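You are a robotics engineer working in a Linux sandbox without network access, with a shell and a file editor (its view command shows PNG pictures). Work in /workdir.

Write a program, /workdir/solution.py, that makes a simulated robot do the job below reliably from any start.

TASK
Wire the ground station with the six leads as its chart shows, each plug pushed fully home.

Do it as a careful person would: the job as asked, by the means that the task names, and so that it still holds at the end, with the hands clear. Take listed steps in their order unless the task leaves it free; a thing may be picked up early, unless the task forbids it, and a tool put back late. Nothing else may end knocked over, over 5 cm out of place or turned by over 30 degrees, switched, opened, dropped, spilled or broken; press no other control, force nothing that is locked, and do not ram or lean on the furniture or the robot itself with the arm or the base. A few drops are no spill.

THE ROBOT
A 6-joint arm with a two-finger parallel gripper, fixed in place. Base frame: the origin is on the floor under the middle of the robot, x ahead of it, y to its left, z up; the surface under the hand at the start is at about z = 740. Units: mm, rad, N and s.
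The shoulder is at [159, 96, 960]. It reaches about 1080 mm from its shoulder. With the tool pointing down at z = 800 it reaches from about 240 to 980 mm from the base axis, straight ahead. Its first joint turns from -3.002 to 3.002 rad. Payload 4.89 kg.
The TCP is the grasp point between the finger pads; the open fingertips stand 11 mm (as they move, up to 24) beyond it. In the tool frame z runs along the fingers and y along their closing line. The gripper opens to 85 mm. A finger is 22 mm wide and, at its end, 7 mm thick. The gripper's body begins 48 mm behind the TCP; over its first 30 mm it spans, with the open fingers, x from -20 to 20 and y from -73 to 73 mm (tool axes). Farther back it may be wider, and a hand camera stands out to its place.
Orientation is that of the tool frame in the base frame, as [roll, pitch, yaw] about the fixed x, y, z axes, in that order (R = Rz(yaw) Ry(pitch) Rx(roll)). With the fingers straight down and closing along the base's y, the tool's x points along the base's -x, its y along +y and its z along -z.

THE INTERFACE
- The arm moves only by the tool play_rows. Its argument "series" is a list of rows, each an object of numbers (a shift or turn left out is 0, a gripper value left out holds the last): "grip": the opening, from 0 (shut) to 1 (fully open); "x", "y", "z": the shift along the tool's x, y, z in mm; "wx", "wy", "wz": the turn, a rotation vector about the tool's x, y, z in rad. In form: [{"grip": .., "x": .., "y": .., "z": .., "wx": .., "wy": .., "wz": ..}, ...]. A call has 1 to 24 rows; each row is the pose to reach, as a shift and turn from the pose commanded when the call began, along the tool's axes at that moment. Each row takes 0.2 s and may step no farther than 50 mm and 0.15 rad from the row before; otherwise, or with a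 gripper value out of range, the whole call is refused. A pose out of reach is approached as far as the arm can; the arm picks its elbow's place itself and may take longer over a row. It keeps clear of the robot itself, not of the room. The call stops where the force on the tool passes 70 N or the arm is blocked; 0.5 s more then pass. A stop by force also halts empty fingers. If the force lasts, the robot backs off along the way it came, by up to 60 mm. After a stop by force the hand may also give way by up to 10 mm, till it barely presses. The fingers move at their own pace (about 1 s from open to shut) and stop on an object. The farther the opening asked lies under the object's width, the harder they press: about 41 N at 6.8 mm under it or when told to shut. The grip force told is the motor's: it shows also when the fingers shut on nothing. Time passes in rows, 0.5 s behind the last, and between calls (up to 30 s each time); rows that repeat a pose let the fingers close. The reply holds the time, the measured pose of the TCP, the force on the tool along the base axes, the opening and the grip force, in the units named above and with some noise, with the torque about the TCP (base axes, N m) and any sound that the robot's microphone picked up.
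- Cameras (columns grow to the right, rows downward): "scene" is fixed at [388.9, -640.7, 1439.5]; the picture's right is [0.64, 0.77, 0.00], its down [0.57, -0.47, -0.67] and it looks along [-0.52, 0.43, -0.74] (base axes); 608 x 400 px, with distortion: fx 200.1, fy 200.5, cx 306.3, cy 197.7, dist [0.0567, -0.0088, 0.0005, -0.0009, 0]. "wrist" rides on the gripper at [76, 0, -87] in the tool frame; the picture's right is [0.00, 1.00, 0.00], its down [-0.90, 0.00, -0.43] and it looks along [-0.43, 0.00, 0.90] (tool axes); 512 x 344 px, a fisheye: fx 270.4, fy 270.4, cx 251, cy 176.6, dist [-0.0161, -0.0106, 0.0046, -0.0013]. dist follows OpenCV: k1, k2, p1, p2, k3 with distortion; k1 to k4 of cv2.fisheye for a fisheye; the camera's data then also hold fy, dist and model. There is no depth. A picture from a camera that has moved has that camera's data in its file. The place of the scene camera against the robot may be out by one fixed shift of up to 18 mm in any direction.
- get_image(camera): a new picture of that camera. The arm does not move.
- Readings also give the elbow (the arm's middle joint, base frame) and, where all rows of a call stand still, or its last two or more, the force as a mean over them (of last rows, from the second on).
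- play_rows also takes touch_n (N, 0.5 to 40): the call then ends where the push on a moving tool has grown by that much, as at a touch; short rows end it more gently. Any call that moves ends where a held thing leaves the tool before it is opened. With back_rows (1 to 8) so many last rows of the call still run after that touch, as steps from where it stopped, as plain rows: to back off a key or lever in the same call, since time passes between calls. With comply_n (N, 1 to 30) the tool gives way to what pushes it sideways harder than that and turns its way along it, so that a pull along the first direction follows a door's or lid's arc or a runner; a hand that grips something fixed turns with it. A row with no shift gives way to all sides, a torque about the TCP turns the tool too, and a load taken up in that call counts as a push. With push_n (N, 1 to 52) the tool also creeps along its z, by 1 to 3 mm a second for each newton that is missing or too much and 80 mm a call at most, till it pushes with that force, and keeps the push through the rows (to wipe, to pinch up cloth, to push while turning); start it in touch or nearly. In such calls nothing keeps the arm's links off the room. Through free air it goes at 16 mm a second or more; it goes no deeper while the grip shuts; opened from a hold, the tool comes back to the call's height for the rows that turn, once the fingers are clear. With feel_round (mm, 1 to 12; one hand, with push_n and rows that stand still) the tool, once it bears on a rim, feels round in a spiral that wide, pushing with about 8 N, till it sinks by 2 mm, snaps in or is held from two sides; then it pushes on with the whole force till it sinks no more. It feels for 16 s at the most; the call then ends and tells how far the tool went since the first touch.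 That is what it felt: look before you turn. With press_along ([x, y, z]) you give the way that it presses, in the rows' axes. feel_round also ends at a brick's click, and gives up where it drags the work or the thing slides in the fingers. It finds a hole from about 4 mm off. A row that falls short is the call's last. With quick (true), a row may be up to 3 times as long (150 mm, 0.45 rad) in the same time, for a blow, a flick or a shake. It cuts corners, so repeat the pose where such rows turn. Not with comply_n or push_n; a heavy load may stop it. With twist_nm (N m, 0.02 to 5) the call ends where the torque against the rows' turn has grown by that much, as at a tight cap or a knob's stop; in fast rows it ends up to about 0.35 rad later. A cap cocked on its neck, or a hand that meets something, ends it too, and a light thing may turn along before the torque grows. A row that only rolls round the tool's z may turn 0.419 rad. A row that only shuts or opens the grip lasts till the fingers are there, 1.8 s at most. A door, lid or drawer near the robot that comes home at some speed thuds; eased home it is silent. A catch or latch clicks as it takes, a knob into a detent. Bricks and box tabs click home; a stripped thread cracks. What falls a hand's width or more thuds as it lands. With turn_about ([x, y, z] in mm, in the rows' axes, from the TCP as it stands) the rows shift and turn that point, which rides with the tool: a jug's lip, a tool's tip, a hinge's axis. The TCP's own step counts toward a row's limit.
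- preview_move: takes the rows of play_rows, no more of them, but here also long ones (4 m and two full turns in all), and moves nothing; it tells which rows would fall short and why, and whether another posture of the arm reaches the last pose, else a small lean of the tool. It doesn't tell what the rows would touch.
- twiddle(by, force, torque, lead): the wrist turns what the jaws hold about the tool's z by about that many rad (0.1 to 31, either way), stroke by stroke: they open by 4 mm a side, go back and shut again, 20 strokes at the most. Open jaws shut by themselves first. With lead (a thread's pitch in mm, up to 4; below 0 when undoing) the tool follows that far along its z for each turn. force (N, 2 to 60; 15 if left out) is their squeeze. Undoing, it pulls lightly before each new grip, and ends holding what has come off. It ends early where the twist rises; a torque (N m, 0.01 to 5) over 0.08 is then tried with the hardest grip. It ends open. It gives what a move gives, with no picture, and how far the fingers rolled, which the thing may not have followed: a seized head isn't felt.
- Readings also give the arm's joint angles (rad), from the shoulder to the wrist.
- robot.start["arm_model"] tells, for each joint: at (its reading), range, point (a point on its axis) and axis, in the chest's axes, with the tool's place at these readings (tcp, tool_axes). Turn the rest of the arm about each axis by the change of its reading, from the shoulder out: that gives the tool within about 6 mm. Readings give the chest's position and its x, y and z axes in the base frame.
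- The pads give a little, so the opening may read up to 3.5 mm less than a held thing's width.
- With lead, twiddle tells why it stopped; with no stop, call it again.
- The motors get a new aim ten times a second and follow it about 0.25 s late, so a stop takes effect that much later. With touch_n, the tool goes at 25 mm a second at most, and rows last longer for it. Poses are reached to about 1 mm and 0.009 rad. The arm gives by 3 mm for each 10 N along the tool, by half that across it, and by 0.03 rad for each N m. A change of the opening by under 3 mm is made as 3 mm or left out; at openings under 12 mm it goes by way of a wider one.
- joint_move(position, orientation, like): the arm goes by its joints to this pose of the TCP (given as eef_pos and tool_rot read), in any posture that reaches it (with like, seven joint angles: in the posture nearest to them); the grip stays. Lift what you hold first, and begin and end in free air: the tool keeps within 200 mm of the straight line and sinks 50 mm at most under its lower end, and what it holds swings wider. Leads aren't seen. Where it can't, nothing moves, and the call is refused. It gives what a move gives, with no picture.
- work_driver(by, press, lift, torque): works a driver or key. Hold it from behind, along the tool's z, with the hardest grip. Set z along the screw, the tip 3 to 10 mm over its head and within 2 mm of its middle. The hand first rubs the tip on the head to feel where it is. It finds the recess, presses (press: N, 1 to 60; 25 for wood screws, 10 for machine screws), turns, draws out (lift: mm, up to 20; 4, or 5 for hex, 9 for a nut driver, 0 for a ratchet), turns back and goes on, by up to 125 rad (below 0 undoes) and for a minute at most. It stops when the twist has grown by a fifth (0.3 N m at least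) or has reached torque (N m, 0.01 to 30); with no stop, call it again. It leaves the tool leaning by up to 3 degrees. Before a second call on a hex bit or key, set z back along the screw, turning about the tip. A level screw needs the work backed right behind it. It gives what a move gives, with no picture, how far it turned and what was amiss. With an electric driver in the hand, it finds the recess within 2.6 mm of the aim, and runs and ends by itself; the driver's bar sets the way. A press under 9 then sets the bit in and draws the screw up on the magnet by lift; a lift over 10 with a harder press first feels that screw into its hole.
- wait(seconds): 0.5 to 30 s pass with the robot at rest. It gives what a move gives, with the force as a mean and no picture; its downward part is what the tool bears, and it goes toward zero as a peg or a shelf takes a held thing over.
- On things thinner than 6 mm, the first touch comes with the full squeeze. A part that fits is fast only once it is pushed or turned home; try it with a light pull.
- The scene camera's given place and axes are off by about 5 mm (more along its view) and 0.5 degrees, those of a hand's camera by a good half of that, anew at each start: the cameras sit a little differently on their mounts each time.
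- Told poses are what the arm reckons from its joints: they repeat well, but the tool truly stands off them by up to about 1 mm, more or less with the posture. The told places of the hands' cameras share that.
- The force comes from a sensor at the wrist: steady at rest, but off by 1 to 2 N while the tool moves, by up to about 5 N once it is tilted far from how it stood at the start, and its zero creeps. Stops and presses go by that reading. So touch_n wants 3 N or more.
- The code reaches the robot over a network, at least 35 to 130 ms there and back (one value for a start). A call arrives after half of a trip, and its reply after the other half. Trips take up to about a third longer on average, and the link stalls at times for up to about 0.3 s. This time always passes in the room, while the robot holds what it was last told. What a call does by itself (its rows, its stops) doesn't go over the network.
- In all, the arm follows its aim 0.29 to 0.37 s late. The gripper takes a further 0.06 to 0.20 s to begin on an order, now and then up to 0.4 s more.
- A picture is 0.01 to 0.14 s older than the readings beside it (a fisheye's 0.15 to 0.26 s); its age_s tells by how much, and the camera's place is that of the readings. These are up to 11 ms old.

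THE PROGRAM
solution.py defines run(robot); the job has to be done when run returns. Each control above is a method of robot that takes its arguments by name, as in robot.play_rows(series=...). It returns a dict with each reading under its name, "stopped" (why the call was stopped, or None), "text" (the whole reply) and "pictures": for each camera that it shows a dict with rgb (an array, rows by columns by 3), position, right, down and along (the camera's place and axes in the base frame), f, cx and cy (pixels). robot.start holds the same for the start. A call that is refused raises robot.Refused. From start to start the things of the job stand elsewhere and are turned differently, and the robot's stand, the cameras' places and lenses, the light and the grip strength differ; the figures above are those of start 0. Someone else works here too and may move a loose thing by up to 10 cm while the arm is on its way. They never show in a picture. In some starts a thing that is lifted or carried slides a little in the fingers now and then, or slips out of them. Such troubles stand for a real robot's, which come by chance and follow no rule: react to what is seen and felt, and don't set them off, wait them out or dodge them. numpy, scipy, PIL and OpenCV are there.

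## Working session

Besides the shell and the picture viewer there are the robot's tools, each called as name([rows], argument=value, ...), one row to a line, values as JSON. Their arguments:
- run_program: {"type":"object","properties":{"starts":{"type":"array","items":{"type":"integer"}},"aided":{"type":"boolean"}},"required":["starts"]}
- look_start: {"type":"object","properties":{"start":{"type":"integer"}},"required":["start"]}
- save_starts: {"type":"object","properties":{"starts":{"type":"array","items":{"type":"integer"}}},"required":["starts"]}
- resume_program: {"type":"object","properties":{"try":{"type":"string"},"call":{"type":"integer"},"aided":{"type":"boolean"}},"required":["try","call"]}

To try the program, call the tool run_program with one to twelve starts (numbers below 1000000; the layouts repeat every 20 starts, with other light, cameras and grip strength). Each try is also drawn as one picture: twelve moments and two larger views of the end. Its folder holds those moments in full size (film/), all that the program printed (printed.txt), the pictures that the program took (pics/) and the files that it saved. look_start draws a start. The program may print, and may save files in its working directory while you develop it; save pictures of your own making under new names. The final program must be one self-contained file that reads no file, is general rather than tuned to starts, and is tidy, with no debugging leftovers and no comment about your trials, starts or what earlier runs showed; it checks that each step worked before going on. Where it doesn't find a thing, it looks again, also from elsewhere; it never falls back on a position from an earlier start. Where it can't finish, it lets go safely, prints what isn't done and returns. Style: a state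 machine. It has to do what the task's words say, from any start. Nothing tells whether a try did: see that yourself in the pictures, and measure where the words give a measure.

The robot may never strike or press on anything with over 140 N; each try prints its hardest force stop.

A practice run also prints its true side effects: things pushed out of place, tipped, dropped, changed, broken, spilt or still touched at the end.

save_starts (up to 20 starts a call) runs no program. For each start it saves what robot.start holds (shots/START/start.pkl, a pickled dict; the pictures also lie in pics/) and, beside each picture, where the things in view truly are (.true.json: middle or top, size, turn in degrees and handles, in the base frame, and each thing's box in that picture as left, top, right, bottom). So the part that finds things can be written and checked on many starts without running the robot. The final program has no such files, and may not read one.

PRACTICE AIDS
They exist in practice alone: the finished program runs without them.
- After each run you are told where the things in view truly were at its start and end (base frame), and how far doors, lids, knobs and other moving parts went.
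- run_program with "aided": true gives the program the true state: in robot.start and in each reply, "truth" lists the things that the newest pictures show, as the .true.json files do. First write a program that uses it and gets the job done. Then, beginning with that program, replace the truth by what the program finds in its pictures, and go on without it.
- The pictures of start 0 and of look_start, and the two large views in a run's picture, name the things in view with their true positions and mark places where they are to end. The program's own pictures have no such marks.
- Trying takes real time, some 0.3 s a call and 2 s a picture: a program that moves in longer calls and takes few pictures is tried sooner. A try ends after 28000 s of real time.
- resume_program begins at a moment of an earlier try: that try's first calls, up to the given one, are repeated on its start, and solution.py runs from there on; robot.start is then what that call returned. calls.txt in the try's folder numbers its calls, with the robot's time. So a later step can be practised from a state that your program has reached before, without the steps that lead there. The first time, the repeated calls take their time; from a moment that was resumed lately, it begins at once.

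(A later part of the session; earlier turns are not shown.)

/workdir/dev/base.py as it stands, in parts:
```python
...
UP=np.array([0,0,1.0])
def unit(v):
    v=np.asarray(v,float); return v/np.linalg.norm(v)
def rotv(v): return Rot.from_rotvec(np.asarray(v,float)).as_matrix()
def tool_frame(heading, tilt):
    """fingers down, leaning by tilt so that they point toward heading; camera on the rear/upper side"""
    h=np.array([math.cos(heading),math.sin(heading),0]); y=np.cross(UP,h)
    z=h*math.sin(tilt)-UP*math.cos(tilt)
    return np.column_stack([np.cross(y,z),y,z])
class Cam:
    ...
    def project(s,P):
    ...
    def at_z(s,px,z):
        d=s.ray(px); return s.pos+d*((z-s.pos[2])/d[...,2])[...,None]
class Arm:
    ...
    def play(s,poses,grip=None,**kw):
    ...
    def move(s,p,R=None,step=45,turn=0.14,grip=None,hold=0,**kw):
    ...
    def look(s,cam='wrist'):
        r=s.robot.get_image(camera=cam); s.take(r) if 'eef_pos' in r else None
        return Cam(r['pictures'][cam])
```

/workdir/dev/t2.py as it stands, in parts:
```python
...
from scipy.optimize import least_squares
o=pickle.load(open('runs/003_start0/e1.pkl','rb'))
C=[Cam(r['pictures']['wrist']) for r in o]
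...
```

View /workdir/view/a.png

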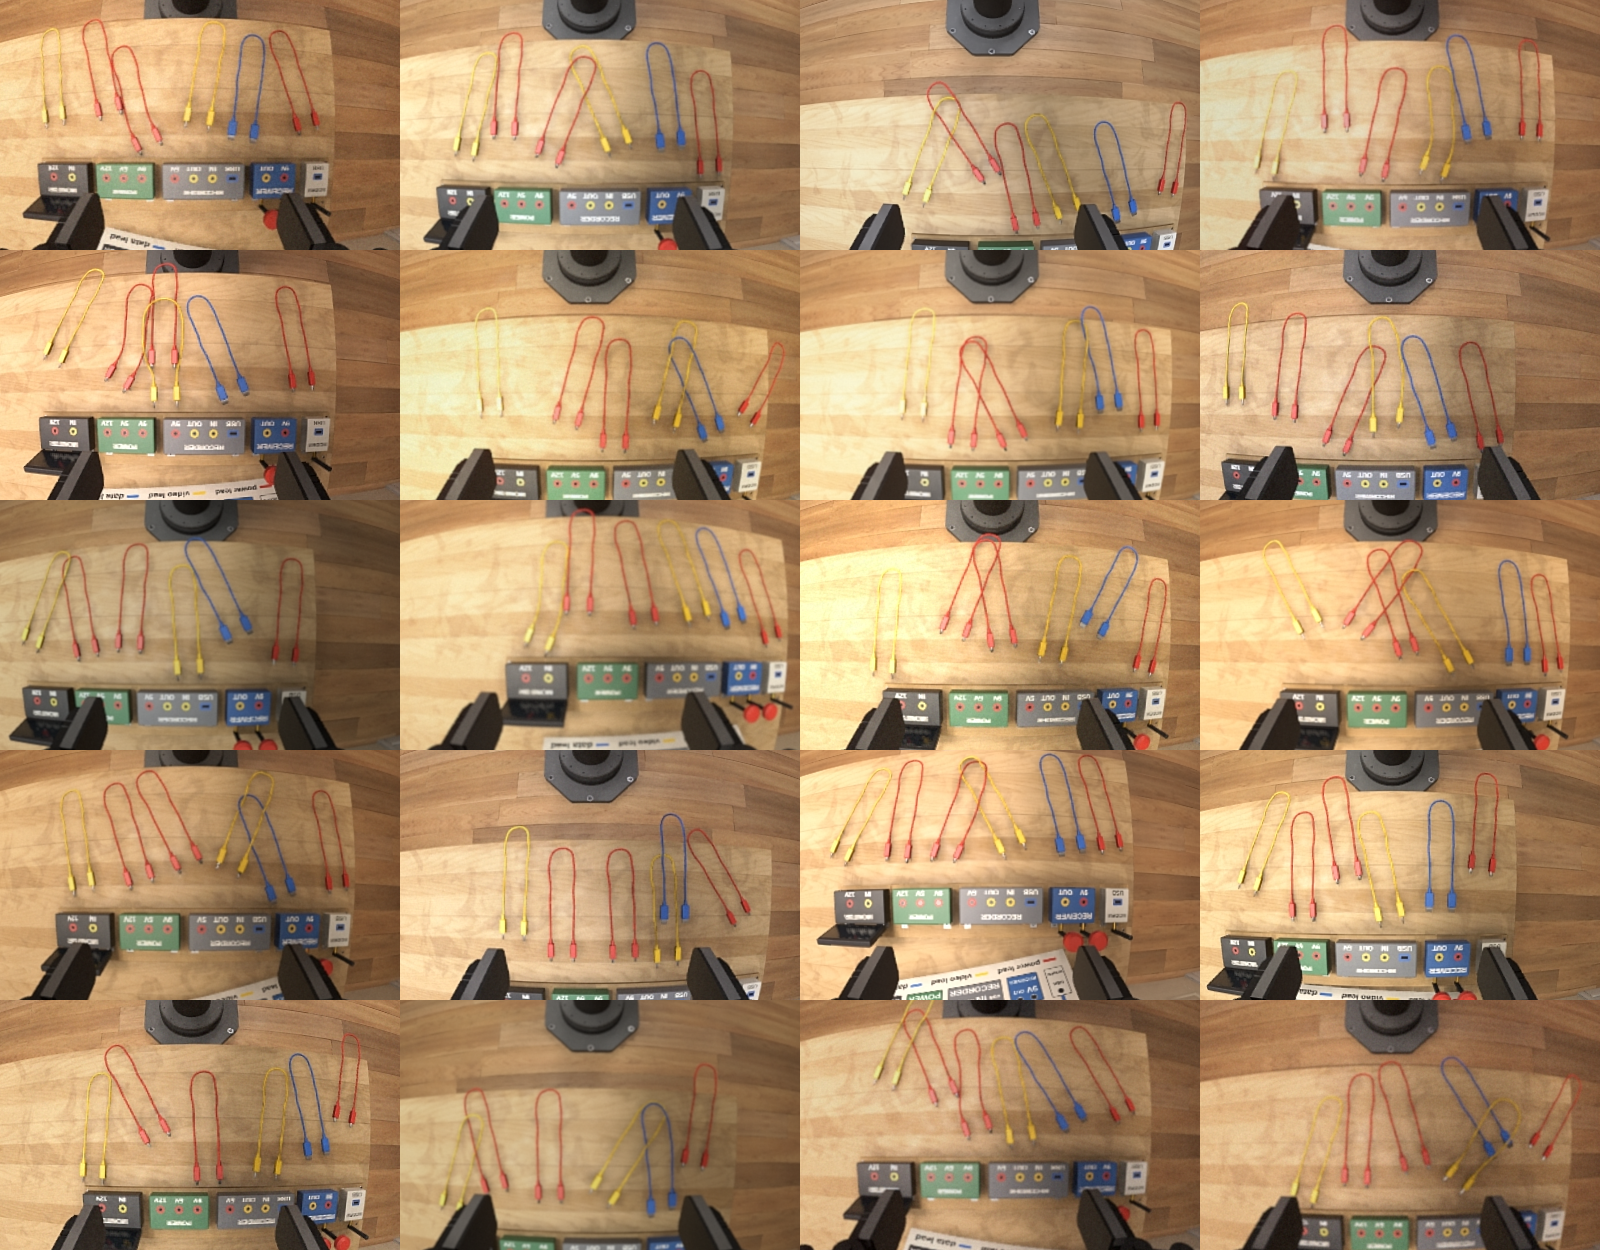

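View /workdir/view/b.png

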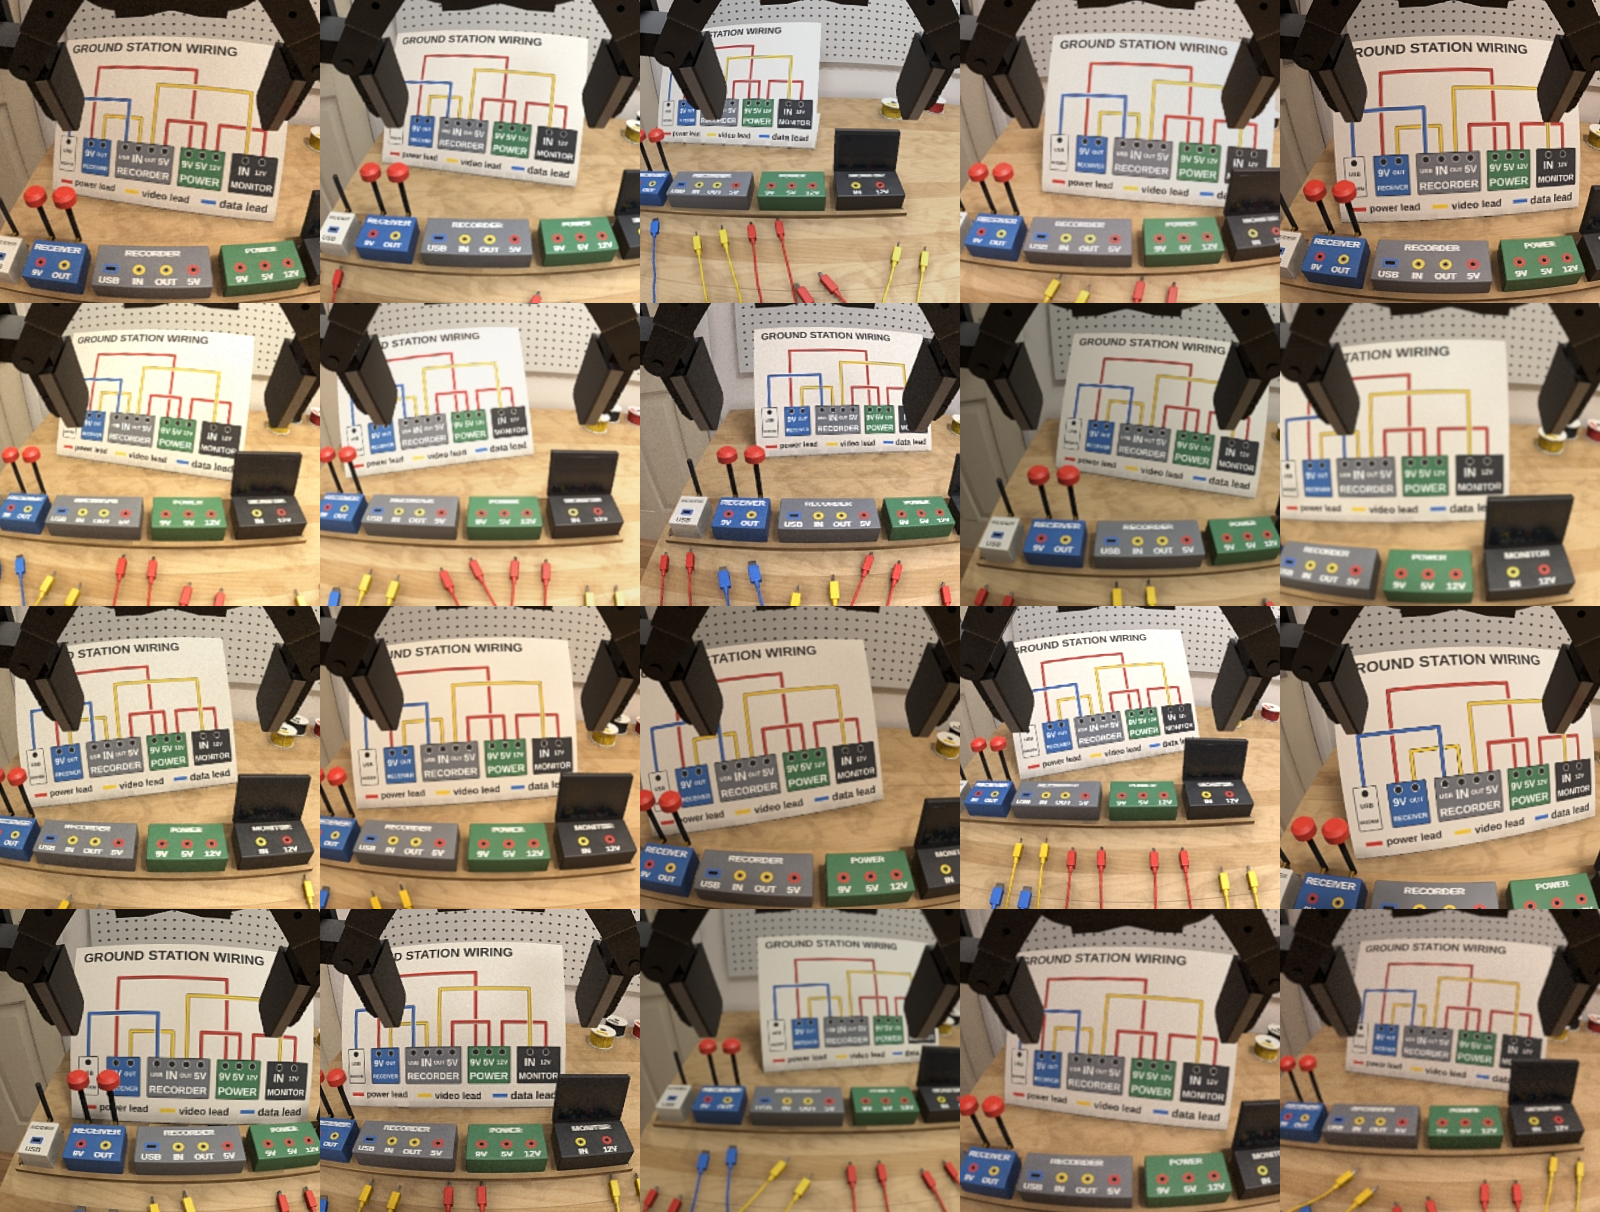

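```bash
cd /workdir; cat > dev/t4.py <<'E'
import sys; sys.path.insert(0,'dev')
from base import *
o=pickle.load(open('runs/003_start0/e1.pkl','rb'))
C=[Cam(r['pictures']['wrist']) for r in o]
A=np.array([654.0,-306.0,0]); h=math.radians(-44.7); u=np.array([math.cos(h),math.sin(h),0]); v=np.cross(UP,u)
def ortho(i,O,u,v,z,u0,u1,v0,v1,s):
    U,V=np.meshgrid(np.arange(u0,u1,1/s),np.arange(v0,v1,1/s),indexing='ij')
    W=O*[1,1,0]+U[...,None]*u+V[...,None]*v+UP*z
    px=C[i].project(W).astype(np.float32)
    return cv2.remap(C[i].rgb,px[...,0],px[...,1],cv2.INTER_CUBIC)
parts=[ortho(5,A,u,v,778.5,-45,55,-570,-390,3),ortho(4,A,u,v,778.5,-45,55,-390,-260,3),ortho(3,A,u,v,778.5,-45,55,-260,-140,3),ortho(2,A,u,v,778.5,-45,55,-140,-35,3),ortho(1,A,u,v,778.5,-45,55,-35,40,3)]
a=np.hstack(parts).copy()
for x in range(-560,40,20): cv2.line(a,((x+570)*3,0),((x+570)*3,45),(0,0,0)); cv2.putText(a,str(x),((x+570)*3,14),0,0.4,(0,0,0))
for x in range(-40,55,10): cv2.line(a,(0,(x+45)*3),(15,(x+45)*3),(0,0,0)); cv2.putText(a,str(x),(18,(x+45)*3),0,0.4,(0,0,0))
L=[]
for i,O,yaw,z in [(7,[382,-473,0],70,750),(8,[433,-381,0],35,750),(8,[495,-356.5,0],39,747),(10,[562,-261,0],62,750)]:
    g=math.radians(yaw-90); d=np.array([math.cos(g),math.sin(g),0]); e=np.cross(UP,d)
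    p=ortho(i,np.array(O,float),d,e,z,-35,35,-22.875,22.875,10).copy()[:,:457]
    for x in range(-30,35,5): cv2.line(p,(0,(x+35)*10),(100,(x+35)*10),(0,0,0)); cv2.putText(p,str(x),(18,(x+35)*10),0,0.4,(0,0,0))
    for x in range(-20,25,5): cv2.line(p,(x*10+229,0),(x*10+229,30),(0,0,0))
    L.append(p)
b=np.hstack(L); w=min(a.shape[1],b.shape[1])
cv2.imwrite('view/a.png',np.vstack([a[:,:w],b[:,:w]])[...,::-1])
E
python3 dev/t4.py
```

```text
(no output)
```

View /workdir/view/a.png

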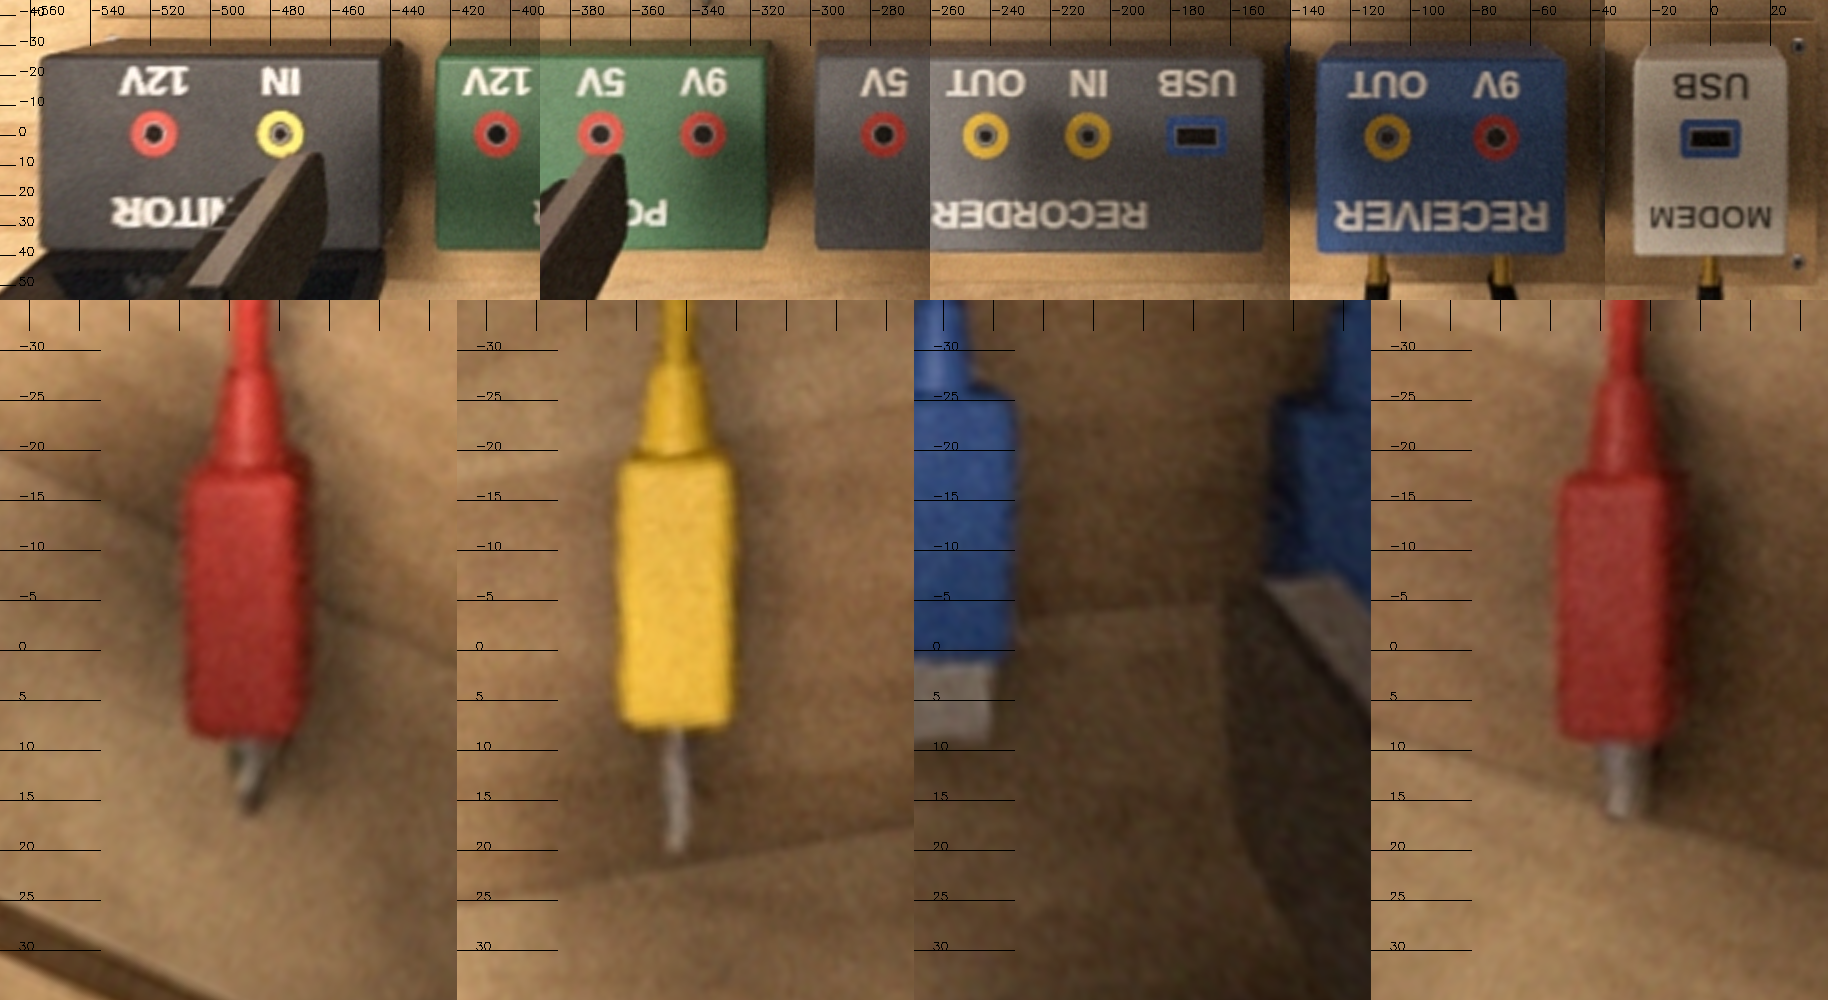

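```bash
cd /workdir; cat > dev/station.py <<'E'
from scipy.optimize import least_squares
TABLE=740.0; SOCKET_H=38.0
RED,YELLOW,BLUE='power','video','data'
SOCKETS={'MODEM USB':(0,BLUE),'RECEIVER 9V':(-72,RED),'RECEIVER OUT':(-108,YELLOW),'RECORDER USB':(-172,BLUE),'RECORDER IN':(-208,YELLOW),
 'RECORDER OUT':(-242,YELLOW),'RECORDER 5V':(-276,RED),'POWER 9V':(-336,RED),'POWER 5V':(-370,RED),'POWER 12V':(-404,RED),'MONITOR IN':(-477,YELLOW),'MONITOR 12V':(-519,RED)}
UNITS=[(-25,25,(175,160,140)),(-131,-49,(50,75,130)),(-299,-149,(105,95,95)),(-425,-315,(85,130,85)),(-557,-441,(70,62,60))]
PAINT={RED:(200,60,50),YELLOW:(220,180,60),BLUE:(55,85,160)}
def lab(rgb): return cv2.cvtColor(rgb.astype(np.float32)/255,cv2.COLOR_RGB2Lab)
def axes(h):
    u=np.array([math.cos(h),math.sin(h),0]); return u,np.cross(UP,u)
def sample(cam,img,P):
    px=cam.project(P).astype(np.float32)
    return cv2.remap(img,px[...,0],px[...,1],cv2.INTER_LINEAR,borderMode=cv2.BORDER_REPLICATE)
def grid(O,a,b,ra,rb): return O+np.asarray(ra)[:,None,None]*a+np.asarray(rb)[None,:,None]*b
def find_station(cam):
    s=3.0; z=TABLE+SOCKET_H
    us=np.arange(-36,48,s); vs=np.arange(-570,36,s); U,V=np.meshgrid(us,vs,indexing='ij')
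    t=np.zeros(U.shape+(3,),np.uint8); t[:]=(190,145,95)
    for v0,v1,c in UNITS: t[(V>v0)&(V<v1)&(U>-25)&(U<39)]=c
    for v,k in SOCKETS.values(): t[np.hypot(U,V-v)<7.5]=PAINT[k]
    wgt=np.float32([0.4,1,1]); t=cv2.GaussianBlur(lab(t)*wgt,(0,0),1)
    img=cv2.GaussianBlur(lab(cam.rgb)*wgt,(0,0),1)
    O=cam.at_z(cam.c,z); r=np.arange(-600,600,s)
    def at(h):
        u,v=axes(h); m=cv2.matchTemplate(sample(cam,img,grid(O,u,v,r,r)),t,cv2.TM_CCOEFF_NORMED)
        _,best,_,(j,i)=cv2.minMaxLoc(m); return best,h,O+(r[i]-us[0])*u+(r[j]-vs[0])*v
    best=max((at(h) for h in np.radians(np.arange(0,360,5))),key=lambda q:q[0])
    return max((at(best[1]+d) for d in np.radians(np.arange(-3,3.1,0.5))),key=lambda q:q[0])
def ring_centre(cam,L,P,u,v,kind,reach):
    s=0.25; r=np.arange(-12-reach,12+reach+s/2,s); k=np.arange(-12,12+s/2,s); U,V=np.meshgrid(k,k,indexing='ij')
    ch={RED:L[...,1],YELLOW:L[...,2]+0.5*L[...,0],BLUE:-L[...,2]}[kind]
    if kind==BLUE: t=((abs(U)<6.3)&(abs(V)<10))&~((abs(U)<3.3)&(abs(V)<7))
    else: t=(np.hypot(U,V)<7.5)&(np.hypot(U,V)>3.9)
    t=cv2.GaussianBlur(t.astype(np.float32),(0,0),0.8/s)
    m=cv2.matchTemplate(sample(cam,np.ascontiguousarray(ch),grid(P,u,v,r,r)),t,cv2.TM_CCOEFF_NORMED)
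    _,best,_,(j,i)=cv2.minMaxLoc(m)
    if not(0<i<len(m)-1 and 0<j<len(m)-1): return 0,None
    sub=lambda a,b,c:0.5*(a-c)/(a-2*b+c)
    return best,cam.project(P+u*((i+sub(*m[i-1:i+2,j]))*s-reach)+v*((j+sub(*m[i,j-1:j+2]))*s-reach))
E
cat > dev/t5.py <<'E'
import sys,glob,time; sys.path.insert(0,'dev')
exec(open('dev/base.py').read()); exec(open('dev/station.py').read())
for s in range(20):
    o=pickle.load(open(glob.glob(f'runs/00[45]_start{s}/e2.pkl')[0],'rb'))
    c=Cam(o[0]['pictures']['wrist']); t=time.time(); sc,h,O=find_station(c); t=time.time()-t
    c2=Cam(o[1]['pictures']['wrist']); u,v=axes(h); L=lab(c2.rgb)
    q=[ring_centre(c2,L,O+v*x,u,v,k,10)[0] for x,k in SOCKETS.values()]
    print(s,round(sc,2),round(math.degrees(h)-360,1),O.round(),round(t,1),np.round(q,1))
E
python3 dev/t5.py
```

```text
0 0.74 -44.5 [ 653. -305.  778.] 2.4 [0.8 0.9 0.9 0.9 0.9 0.9 0.9 0.9 0.9 0.9 0.9 0.8]
1 0.69 -45.0 [ 685. -343.  778.] 2.3 [0.7 0.8 0.9 0.8 0.9 0.9 0.9 0.8 0.8 0.8 0.8 0.8]
2 0.65 -44.5 [ 872. -308.  778.] 2.5 [0.  0.  0.  0.  0.  0.  0.  0.8 0.8 0.8 0.8 0.8]
3 0.63 -44.5 [ 726. -306.  778.] 2.5 [0.7 0.8 0.8 0.8 0.9 0.9 0.9 0.8 0.8 0.8 0.9 0.8]
4 0.73 -45.5 [ 664. -310.  778.] 2.5 [0.8 0.9 0.9 0.9 0.9 1.  0.9 0.9 0.9 0.9 0.9 0.8]
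5 0.61 -45.0 [ 796. -311.  778.] 2.5 [0.5 0.7 0.8 0.7 0.8 0.9 0.8 0.8 0.8 0.8 0.8 0.8]
6 0.58 -44.0 [ 797. -304.  778.] 2.4 [0.  0.  0.8 0.7 0.8 0.8 0.8 0.8 0.8 0.8 0.8 0.8]
7 0.64 -45.5 [ 691. -417.  778.] 2.6 [0.7 0.9 0.9 0.8 0.9 0.9 0.9 0.8 0.8 0.8 0.8 0.7]
8 0.66 -45.0 [ 657. -377.  778.] 2.5 [0.7 0.9 0.9 0.8 0.9 0.9 0.9 0.8 0.8 0.8 0.8 0.8]
9 0.73 -45.0 [ 764. -196.  778.] 2.6 [0.6 0.7 0.8 0.8 0.9 0.9 0.9 0.8 0.9 0.8 0.9 0.8]
10 0.72 -45.5 [ 765. -272.  778.] 2.5 [0.7 0.8 0.8 0.8 0.9 0.9 0.9 0.9 0.9 0.9 0.9 0.8]
11 0.7 -45.0 [ 764. -276.  778.] 2.6 [0.6 0.8 0.8 0.8 0.9 0.9 0.9 0.9 0.8 0.8 0.9 0.8]
12 0.72 -45.0 [ 687. -273.  778.] 2.5 [0.7 0.9 0.9 0.9 0.9 0.9 0.9 0.9 0.9 0.9 0.9 0.8]
13 0.47 -45.5 [ 840. -343.  778.] 2.6 [0.6 0.7 0.8 0.7 0.8 0.9 0.8 0.8 0.8 0.8 0.8 0.8]
14 0.75 -45.0 [ 615. -277.  778.] 2.4 [0.8 0.9 0.9 0.9 1.  1.  1.  0.9 0.9 0.9 0.9 0.8]
15 0.65 -46.0 [ 660. -381.  778.] 2.5 [0.8 0.9 0.9 0.9 0.9 0.9 0.9 0.9 0.8 0.8 0.9 0.8]
16 0.76 -45.0 [ 765. -273.  778.] 2.6 [0.7 0.8 0.9 0.8 0.9 0.9 0.9 0.9 0.9 0.9 0.9 0.9]
17 0.63 -45.5 [ 762. -418.  778.] 2.9 [0.5 0.7 0.7 0.7 0.8 0.8 0.8 0.7 0.7 0.7 0.7 0.7]
18 0.75 -44.5 [ 685. -268.  778.] 2.7 [0.6 0.8 0.9 0.9 0.9 0.9 0.9 0.9 0.9 0.8 0.9 0.8]
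19 0.57 -44.5 [ 796. -301.  778.] 2.4 [0.5 0.7 0.8 0.7 0.8 0.8 0.8 0.8 0.8 0.8 0.8 0.8]
```

```bash
cd /workdir; cat > dev/kin.py <<'E'
class Kin:
    def __init__(s,start):
        m=start['arm_model']; s.at=np.array(m['at']); s.lim=np.array(m['range']); s.use=[i for i,a in enumerate(m['axis']) if np.any(a)]
        o=np.array(start['chest position']); A=np.array(start['chest axes']).T
        s.pt=np.array(m['point'])@A.T+o; s.ax=np.array(m['axis'])@A.T; s.tcp=A@m['tcp']+o; s.R0=A@np.array(m['tool_axes']).T
    def fk(s,q):
        R=np.eye(3); t=np.zeros(3); pts=[]; axs=[]
        for i in s.use:
            pts.append(R@s.pt[i]+t); axs.append(R@s.ax[i])
            Q=rotv(unit(s.ax[i])*(q[i]-s.at[i])); t=t+R@(s.pt[i]-Q@s.pt[i]); R=R@Q
        return R@s.tcp+t,R@s.R0,np.array(pts),np.array(axs)
    def ik(s,q,p,R):
        q=np.array(q,float)
        for _ in range(60):
            p0,R0,pts,axs=s.fk(q); e=np.r_[(p-p0)/300,Rot.from_matrix(R@R0.T).as_rotvec()]
            if np.abs(e).max()<1e-3: return q
            J=np.vstack([np.cross(axs,p0-pts).T/300,axs.T]); d=J.T@np.linalg.solve(J@J.T+1e-3*np.eye(6),e)
            q[s.use]+=d*min(1,0.4/np.abs(d).max())
        return None
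def swing_roll(R0,R1):
    """R1 = swing * R0 * roll about z"""
    a=np.cross(R0[:,2],R1[:,2]); n=np.linalg.norm(a); sw=a/n*math.atan2(n,R0[:,2]@R1[:,2]) if n>1e-9 else np.zeros(3)
    M=(rotv(sw)@R0).T@R1
    return sw,math.atan2(M[1,0],M[0,0])
def go(a,kin,p,R,pivot=np.zeros(3),step=40,turn=0.13,hold=2,grip=None,**kw):
    p=np.asarray(p,float); p0,R0=a.cp.copy(),a.cR.copy(); sw,roll=swing_roll(R0,R)
    q=kin.ik(a.r['joint angles'],p,rotv(sw)@R0)
    if q is not None:
        roll=min((roll+k*2*math.pi for k in(-1,0,1)),key=lambda r:abs(q[6]+r))
    c0,c1=p0+R0@pivot,p+R@pivot
    ang=math.hypot(np.linalg.norm(sw),roll)
    n=max(1,math.ceil((np.linalg.norm(c1-c0)+ang*np.linalg.norm(pivot))/step),math.ceil(ang/turn))
    poses=[]
    for k in range(1,n+1):
        Q=rotv(sw*k/n)@R0@rotv([0,0,roll*k/n]); poses.append((c0+(c1-c0)*k/n-Q@pivot,Q))
    poses+=[poses[-1]]*hold
    for i in range(0,len(poses),24):
        r=a.play(poses[i:i+24],grip,**kw)
        if r['stopped']: print('STOP',r['stopped']); break
    return r
FLIP=np.diag([-1.0,-1,1])
def corrected(p,he):
    c=Cam(p); c.pos=c.pos+c.R@he[:3]; c.R=c.R@rotv(he[3:]/100); return c
def calibrate(pics,O,h,free_v=False):
    x=np.r_[O,h*100,np.zeros(6+12)]; vs=np.array([v for v,_ in SOCKETS.values()],float); kinds=[k for _,k in SOCKETS.values()]
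    Ls=[lab(p['rgb']) for p in pics]
    def pts(x):
        u,v=axes(x[3]/100); return x[:3]+(vs+x[10:])[:,None]*v,u,v
    for reach in(10,3):
        P,u,v=pts(x); obs=[]
        for p,L in zip(pics,Ls):
            c=corrected(p,x[4:10]); ids=[];px=[]
            for i in range(12):
                d=P[i]-c.pos
                q=c.project(P[i])
                if -d[2]/np.linalg.norm(d)<0.45 or not(15<q[0]<497 and 15<q[1]<329): continue
                sc,q=ring_centre(c,L,P[i],u,v,kinds[i],reach)
                if sc>0.72: ids.append(i); px.append(q)
            obs.append((ids,np.array(px).reshape(-1,2)))
        def res(x):
            P=pts(x)[0]
            return np.concatenate([(corrected(p,x[4:10]).project(P[ids])-px).ravel() for p,(ids,px) in zip(pics,obs)]+[x[4:7]/10,x[7:10]/2,x[10:]*(0.3 if free_v else 100)])
        s=least_squares(res,x,loss='soft_l1',f_scale=0.5); x=s.x
    print('calib n',[len(i) for i,_ in obs],'rms',np.sqrt(np.mean(s.fun[:-18]**2)).round(2),'O',x[:3].round(1),'h',np.degrees(x[3]/100).round(2),'he',x[4:10].round(2),x[10:].round(2))
    return x[:3],x[3]/100,x[4:10]
def survey(a,kin,robot):
    def shot(): return robot.get_image(camera='wrist')['pictures']['wrist']
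    h=math.radians(-45)
    a.move([a.p[0],a.p[1],1150],hold=0)
    a.move([470,-470,1150],tool_frame(h,-0.25),hold=3,grip=1)
    sc,h,O=find_station(Cam(shot())); u,v=axes(h); pics=[]
    for vv,tilt,roll,dist in[(-100,-0.35,0,200),(-400,-0.35,0,200),(-400,0.55,0,240),(-120,0.55,0,240),(-150,0.4,1.4,230),(-250,0.7,2.7,220)]:
        R=tool_frame(h,tilt)@rotv([0,0,roll]); look=R@unit([-0.33,0,0.94])
        go(a,kin,O+v*vv-look*dist-R@[76,0,-87],R,hold=2); pics.append(shot())
    pickle.dump((pics,O,h),open('calib.pkl','wb'))
    return calibrate(pics,O,h,True)
E
cat > dev/e3.py <<'E'
def run(robot):
    a=Arm(robot); kin=Kin(robot.start)
    O,h,he=survey(a,kin,robot); u,v=axes(h)
    def shots(): robot.get_image(camera='wrist'); robot.get_image(camera='scene')
    def show(t,r): print(t,{k:r[k] for k in r if k in('eef_pos','tool_rot','contact_force','mean force','gripper_width','grip_force','joint angles','stopped','time')},'cmd',a.cp.round(1),[l for l in r['text'].split('\n') if l.split(':')[0] not in r])
    spot=O*[1,1,0]-u*110-v*620
    for tilt,roll,g in[(0,0,0.3),(0,0,0.1),(0.87,2.7,0.3)]:
        R=tool_frame(h,tilt)@rotv([0,0,roll]) if tilt==0 else tool_frame(h+0.3,tilt)@FLIP
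        go(a,kin,spot+UP*850,R,grip=g); r=go(a,kin,spot+UP*775,R,hold=4); show('above',r)
        r=a.move(spot+UP*750,R,step=1.1,touch_n=3); show('touch',r)
        show('rest',robot.wait(seconds=0.5))
        a.move(spot+UP*850,R)
    th=math.radians(40)
    c=np.array([697,-161,746.]); g=math.radians(64-90); d,e=axes(g)
    R=tool_frame(g,math.pi/2-th)@FLIP
    corner=c+d*(14-19); corner[2]=741.5
    p=corner-R@[-11,0,23.5]
    r=go(a,kin,p+UP*80,R,grip=0.35); show('pre',r); shots()
    r=a.move(p,R,step=20,hold=3); show('down',r); shots()
    r=a.move(p,R,grip=0,hold=2); show('shut',r); shots()
    r=a.move(p+UP*60,R,step=20,hold=2); show('up',r); shots()
    tip=R.T@(c+d*23-p); print('tip',tip)
    S=O+v*-72; R2=tool_frame(h,th)
    r=go(a,kin,S+UP*70-u*50-R2@tip,R2,pivot=tip); show('rolled',r); shots()
    r=go(a,kin,S+UP*20-R2@tip,R2); show('hover',r); shots()
    r=go(a,kin,S+UP*3-R2@tip,R2); show('hover',r); shots()
    r=a.move(S-UP*12-R2@tip,R2,step=0.7,touch_n=4); show('touch',r); shots()
E
cat dev/base.py dev/station.py dev/kin.py dev/e3.py > solution.py
```

```text
(no output)
```

run_program(starts=[9])

```text
start 9: the program ran to its end; ended at 90 s after 58 calls; force stops 0; side effects: gs power0 b is still touched; picture: runs/006_start9/film.png
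truly, at the start (base frame, mm): power lead middle [604.0, -92.0, 743.0]; power plug middle [716.0, -122.0, 746.0], turned 64.0 degrees; power plug middle [697.0, -161.0, 746.0], turned 64.0 degrees; power lead middle [379.0, -269.0, 743.0]; power plug middle [485.0, -316.0, 746.0], turned 55.0 degrees; power plug middle [460.0, -352.0, 746.0], turned 55.0 degrees; power lead middle [292.0, -322.0, 743.0]; power plug middle [385.0, -392.0, 746.0], turned 42.0 degrees; power plug middle [353.0, -421.0, 746.0], turned 42.0 degrees; video lead middle [440.0, -195.0, 743.0]; video plug middle [553.0, -231.0, 746.0], turned 62.0 degrees; video plug middle [532.0, -269.0, 746.0], turned 62.0 degrees; video lead middle [302.0, -411.0, 743.0]; video plug middle [384.0, -499.0, 746.0], turned 23.0 degrees; video plug middle [343.0, -516.0, 746.0], turned 23.0 degrees; data lead middle [505.0, -140.0, 742.0]
truly, at the end (base frame, mm): power lead middle [723.0, -138.0, 831.0]; power plug middle [753.0, -130.0, 751.0], turned 56.0 degrees; power plug middle [704.0, -254.0, 806.0], turned -139.0 degrees; power lead middle [379.0, -269.0, 743.0]; power plug middle [485.0, -316.0, 746.0], turned 55.0 degrees; power plug middle [460.0, -352.0, 746.0], turned 55.0 degrees; power lead middle [292.0, -322.0, 743.0]; power plug middle [385.0, -392.0, 746.0], turned 42.0 degrees; power plug middle [353.0, -421.0, 746.0], turned 42.0 degrees; video lead middle [440.0, -195.0, 743.0]; video plug middle [553.0, -231.0, 746.0], turned 62.0 degrees; video plug middle [532.0, -269.0, 746.0], turned 62.0 degrees; video lead middle [302.0, -411.0, 743.0]; video plug middle [384.0, -499.0, 746.0], turned 23.0 degrees; video plug middle [343.0, -516.0, 746.0], turned 23.0 degrees; data lead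 middle [505.0, -140.0, 742.0]
.3, 'grip_force': 0.0, 'joint angles': [-0.457, 0.651, 0.0, 2.187, 3.711, 1.574, -3.061]} cmd [ 682.7 -154.   845. ] []
down {'stopped': None, 'time': 74.3, 'eef_pos': [681.6, -152.0, 765.3], 'tool_rot': [-3.049, -0.869, -0.581], 'contact_force': [-0.8, 0.9, 0.5], 'mean force': [-0.65, 0.7, 0.27], 'gripper_width': 30.3, 'grip_force': 0.0, 'joint angles': [-0.447, 0.874, 0.0, 2.138, 3.885, 1.581, -3.054]} cmd [ 682.7 -154.   765. ] []
shut {'stopped': None, 'time': 76.3, 'eef_pos': [681.5, -152.0, 765.5], 'tool_rot': [-3.049, -0.869, -0.581], 'contact_force': [-0.6, 0.5, 0.6], 'mean force': [-0.57, 0.56, 0.52], 'gripper_width': 11.8, 'grip_force': 37.5, 'joint angles': [-0.447, 0.873, 0.0, 2.138, 3.885, 1.581, -3.054]} cmd [ 682.7 -154.   765. ] []
up {'stopped': None, 'time': 78.1, 'eef_pos': [680.0, -155.5, 825.3], 'tool_rot': [-3.049, -0.869, -0.581], 'contact_force': [-1.2, 1.1, 0.1], 'mean force': [-1.28, 1.12, 0.07], 'gripper_width': 11.8, 'grip_force': 38.0, 'joint angles': [-0.456, 0.707, 0.0, 2.178, 3.758, 1.576, -3.06]} cmd [ 682.7 -154.   825. ] []
tip [ 1.04452531e+01 -4.81310150e-14  4.20567002e+01]
rolled {'stopped': None, 'time': 85.4, 'eef_pos': [655.9, -207.5, 889.1], 'tool_rot': [3.068, 0.677, 2.252], 'contact_force': [-0.7, 1.1, -0.9], 'mean force': [-0.9, 1.04, -0.67], 'gripper_width': 11.8, 'grip_force': 37.8, 'joint angles': [-0.478, 0.447, 0.0, 2.11, 3.215, 1.756, 0.325]} cmd [ 662.7 -204.1  891.9] []
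hover {'stopped': None, 'time': 87.0, 'eef_pos': [690.4, -242.4, 838.2], 'tool_rot': [3.07, 0.675, 2.252], 'contact_force': [-1.6, 1.3, 0.6], 'mean force': [-0.82, 1.03, 0.33], 'gripper_width': 11.8, 'grip_force': 37.6, 'joint angles': [-0.506, 0.623, 0.0, 1.997, 3.283, 1.738, 0.3]} cmd [ 698.  -239.5  841.9] []
hover {'stopped': None, 'time': 88.4, 'eef_pos': [690.3, -241.5, 824.6], 'tool_rot': [3.068, 0.684, 2.25], 'contact_force': [-1.3, 0.2, 7.7], 'mean force': [-1.23, 0.45, 6.5], 'gripper_width': 11.8, 'grip_force': 37.9, 'joint angles': [-0.503, 0.658, 0.0, 1.998, 3.325, 1.742, 0.302]} cmd [ 698.  -239.5  824.9] []
touch {'stopped': "stopped in row 4: the force on the tool changed by as much as was asked; the commanded pose now lies on the row's line, as far along as the tool got", 'time': 89.9, 'eef_pos': [690.2, -241.5, 824.7], 'tool_rot': [3.068, 0.687, 2.25], 'contact_force': [-0.8, 0.4, 2.4], 'gripper_width': 11.8, 'grip_force': 37.4, 'joint angles': [-0.503, 0.658, 0.0, 2.0, 3.33, 1.744, 0.302]} cmd [ 690.2 -241.5  824.7] []
```

```bash
cd /workdir; cat runs/006_start9/printed.txt; ls runs/006_start9/pics/*.png
```

```text
calib n [7, 9, 9, 8, 8, 12] rms 0.12 O [ 762.4 -202.1  783. ] h 314.98 he [ 0.81  3.44  2.1   0.04 -0.71  0.31] [-0.3  -0.34 -0.32 -0.2  -0.15 -0.06 -0.02 -0.01 -0.07 -0.08  0.84  0.88]
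above {'stopped': None, 'time': 32.3, 'eef_pos': [246.8, -562.4, 775.5], 'tool_rot': [3.142, -0.002, 2.353], 'contact_force': [-0.6, -1.0, 0.4], 'mean force': [-0.47, -1.22, 0.08], 'gripper_width': 25.5, 'grip_force': 0.1, 'joint angles': [-1.478, 0.564, 0.0, 1.885, 2.447, 1.571, -0.689]} cmd [ 246.1 -562.5  775. ] []
touch {'stopped': "stopped in row 13: the force on the tool changed by as much as was asked; the commanded pose now lies on the row's line, as far along as the tool got", 'time': 35.4, 'eef_pos': [246.0, -562.7, 764.1], 'tool_rot': [3.142, -0.002, 2.353], 'contact_force': [0.1, -0.2, -0.1], 'gripper_width': 25.5, 'grip_force': 0.1, 'joint angles': [-1.48, 0.586, 0.0, 1.888, 2.473, 1.571, -0.691]} cmd [ 246.  -562.7  764.1] []
rest {'stopped': None, 'time': 36.5, 'eef_pos': [246.0, -562.8, 764.1], 'tool_rot': [3.142, -0.002, 2.353], 'contact_force': [-0.2, -0.1, -0.3], 'mean force': [-0.2, -0.06, -0.13], 'gripper_width': 25.5, 'grip_force': 0.1, 'joint angles': [-1.48, 0.586, 0.0, 1.888, 2.473, 1.571, -0.691]} cmd [ 246.  -562.7  764.1] []
above {'stopped': None, 'time': 41.2, 'eef_pos': [245.9, -562.6, 774.9], 'tool_rot': [-3.14, 0.002, 2.363], 'contact_force': [-0.5, 0.2, 0.6], 'mean force': [-0.32, -0.32, 0.28], 'gripper_width': 9.2, 'grip_force': 0.1, 'joint angles': [-1.48, 0.564, 0.0, 1.888, 2.454, 1.571, -0.7]} cmd [ 246.1 -562.5  775. ] []
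touch {'stopped': "stopped in row 12: the force on the tool changed by as much as was asked; the commanded pose now lies on the row's line, as far along as the tool got", 'time': 44.1, 'eef_pos': [246.1, -562.5, 764.4], 'tool_rot': [-3.14, 0.002, 2.363], 'contact_force': [0.4, -0.7, 0.4], 'gripper_width': 9.2, 'grip_force': 0.0, 'joint angles': [-1.478, 0.585, 0.0, 1.892, 2.478, 1.571, -0.7]} cmd [ 246.1 -562.5  764.4] []
rest {'stopped': None, 'time': 45.2, 'eef_pos': [246.1, -562.5, 764.4], 'tool_rot': [-3.14, 0.002, 2.363], 'contact_force': [0.4, -0.4, 0.2], 'mean force': [0.42, -0.58, 0.27], 'gripper_width': 9.2, 'grip_force': 0.1, 'joint angles': [-1.478, 0.585, 0.0, 1.892, 2.478, 1.571, -0.7]} cmd [ 246.1 -562.5  764.4] []
above {'stopped': None, 'time': 54.6, 'eef_pos': [246.0, -562.1, 774.7], 'tool_rot': [3.142, -0.871, -0.49], 'contact_force': [-1.2, 1.1, 0.8], 'mean force': [-1.31, 0.73, 0.56], 'gripper_width': 25.2, 'grip_force': 0.1, 'joint angles': [-1.808, 0.702, 0.0, 2.22, 3.211, 0.737, 1.953]} cmd [ 246.1 -562.5  775. ] []
touch {'stopped': "stopped in row 14: the force on the tool changed by as much as was asked; the commanded pose now lies on the row's line, as far along as the tool got", 'time': 57.9, 'eef_pos': [246.0, -562.1, 763.8], 'tool_rot': [3.142, -0.871, -0.49], 'contact_force': [-0.2, 0.1, 0.4], 'gripper_width': 25.2, 'grip_force': 0.1, 'joint angles': [-1.808, 0.733, 0.0, 2.213, 3.236, 0.737, 1.951]} cmd [ 246.  -562.1  763.8] []
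rest {'stopped': None, 'time': 58.9, 'eef_pos': [246.0, -562.1, 763.8], 'tool_rot': [3.142, -0.871, -0.49], 'contact_force': [-0.3, 0.2, 0.4], 'mean force': [-0.3, 0.03, 0.26], 'gripper_width': 25.2, 'grip_force': 0.0, 'joint angles': [-1.808, 0.733, 0.0, 2.215, 3.238, 0.737, 1.953]} cmd [ 246.  -562.1  763.8] []
pre {'stopped': None, 'time': 72.1, 'eef_pos': [679.2, -156.4, 845.0], 'tool_rot': [-3.049, -0.869, -0.581], 'contact_force': [-1.0, 0.7, -0.3], 'gripper_width': 30.3, 'grip_force': 0.0, 'joint angles': [-0.457, 0.651, 0.0, 2.187, 3.711, 1.574, -3.061]} cmd [ 682.7 -154.   845. ] []
down {'stopped': None, 'time': 74.3, 'eef_pos': [681.6, -152.0, 765.3], 'tool_rot': [-3.049, -0.869, -0.581], 'contact_force': [-0.8, 0.9, 0.5], 'mean force': [-0.65, 0.7, 0.27], 'gripper_width': 30.3, 'grip_force': 0.0, 'joint angles': [-0.447, 0.874, 0.0, 2.138, 3.885, 1.581, -3.054]} cmd [ 682.7 -154.   765. ] []
shut {'stopped': None, 'time': 76.3, 'eef_pos': [681.5, -152.0, 765.5], 'tool_rot': [-3.049, -0.869, -0.581], 'contact_force': [-0.6, 0.5, 0.6], 'mean force': [-0.57, 0.56, 0.52], 'gripper_width': 11.8, 'grip_force': 37.5, 'joint angles': [-0.447, 0.873, 0.0, 2.138, 3.885, 1.581, -3.054]} cmd [ 682.7 -154.   765. ] []
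up {'stopped': None, 'time': 78.1, 'eef_pos': [680.0, -155.5, 825.3], 'tool_rot': [-3.049, -0.869, -0.581], 'contact_force': [-1.2, 1.1, 0.1], 'mean force': [-1.28, 1.12, 0.07], 'gripper_width': 11.8, 'grip_force': 38.0, 'joint angles': [-0.456, 0.707, 0.0, 2.178, 3.758, 1.576, -3.06]} cmd [ 682.7 -154.   825. ] []
tip [ 1.04452531e+01 -4.81310150e-14  4.20567002e+01]
rolled {'stopped': None, 'time': 85.4, 'eef_pos': [655.9, -207.5, 889.1], 'tool_rot': [3.068, 0.677, 2.252], 'contact_force': [-0.7, 1.1, -0.9], 'mean force': [-0.9, 1.04, -0.67], 'gripper_width': 11.8, 'grip_force': 37.8, 'joint angles': [-0.478, 0.447, 0.0, 2.11, 3.215, 1.756, 0.325]} cmd [ 662.7 -204.1  891.9] []
hover {'stopped': None, 'time': 87.0, 'eef_pos': [690.4, -242.4, 838.2], 'tool_rot': [3.07, 0.675, 2.252], 'contact_force': [-1.6, 1.3, 0.6], 'mean force': [-0.82, 1.03, 0.33], 'gripper_width': 11.8, 'grip_force': 37.6, 'joint angles': [-0.506, 0.623, 0.0, 1.997, 3.283, 1.738, 0.3]} cmd [ 698.  -239.5  841.9] []
hover {'stopped': None, 'time': 88.4, 'eef_pos': [690.3, -241.5, 824.6], 'tool_rot': [3.068, 0.684, 2.25], 'contact_force': [-1.3, 0.2, 7.7], 'mean force': [-1.23, 0.45, 6.5], 'gripper_width': 11.8, 'grip_force': 37.9, 'joint angles': [-0.503, 0.658, 0.0, 1.998, 3.325, 1.742, 0.302]} cmd [ 698.  -239.5  824.9] []
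touch {'stopped': "stopped in row 4: the force on the tool changed by as much as was asked; the commanded pose now lies on the row's line, as far along as the tool got", 'time': 89.9, 'eef_pos': [690.2, -241.5, 824.7], 'tool_rot': [3.068, 0.687, 2.25], 'contact_force': [-0.8, 0.4, 2.4], 'gripper_width': 11.8, 'grip_force': 37.4, 'joint angles': [-0.503, 0.658, 0.0, 2.0, 3.33, 1.744, 0.302]} cmd [ 690.2 -241.5  824.7] []
runs/006_start9/pics/000_scene.png
runs/006_start9/pics/000_wrist.png
runs/006_start9/pics/003_wrist.png
runs/006_start9/pics/006_wrist.png
runs/006_start9/pics/008_wrist.png
runs/006_start9/pics/011_wrist.png
runs/006_start9/pics/013_wrist.png
runs/006_start9/pics/016_wrist.png
runs/006_start9/pics/018_wrist.png
runs/006_start9/pics/045_wrist.png
runs/006_start9/pics/046_scene.png
runs/006_start9/pics/048_wrist.png
runs/006_start9/pics/049_scene.png
runs/006_start9/pics/051_wrist.png
runs/006_start9/pics/052_scene.png
runs/006_start9/pics/054_wrist.png
runs/006_start9/pics/055_scene.png
runs/006_start9/pics/059_wrist.png
runs/006_start9/pics/060_scene.png
runs/006_start9/pics/062_wrist.png
runs/006_start9/pics/063_scene.png
runs/006_start9/pics/065_wrist.png
runs/006_start9/pics/066_scene.png
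runs/006_start9/pics/068_wrist.png
runs/006_start9/pics/069_scene.png
```

```bash
cd /workdir; cat > dev/pairs.py <<'E'
import sys,cv2,numpy as np,glob,os
# pairs.py run x0 y0 x1 y1 cols ids...   (scene crop | wrist)
run=sys.argv[1]; x0,y0,x1,y1,cols=map(int,sys.argv[2:7]); ims=[]
for n in sys.argv[7:]:
    f=glob.glob(f'{run}/pics/{int(n):03d}_*.png')[0]; i=cv2.imread(f)
    if 'scene' in f: i=i[y0:y1,x0:x1]; s=min(344/i.shape[0],400/i.shape[1]); i=cv2.resize(i,None,fx=s,fy=s,interpolation=cv2.INTER_CUBIC)
    else: i=i[:,56:456]
    c=np.zeros((344,400,3),np.uint8); c[:i.shape[0],:i.shape[1]]=i[:344,:400]; cv2.putText(c,n,(3,16),0,0.6,(0,255,255),2); ims.append(c)
while len(ims)%cols: ims.append(ims[0]*0)
cv2.imwrite('view/a.png',np.vstack([np.hstack(ims[i:i+cols]) for i in range(0,len(ims),cols)]))
E
python3 dev/pairs.py runs/006_start9 230 60 470 260 4 48 49 51 52 54 55 59 60 62 63 68 69
```

```text
(no output)
```

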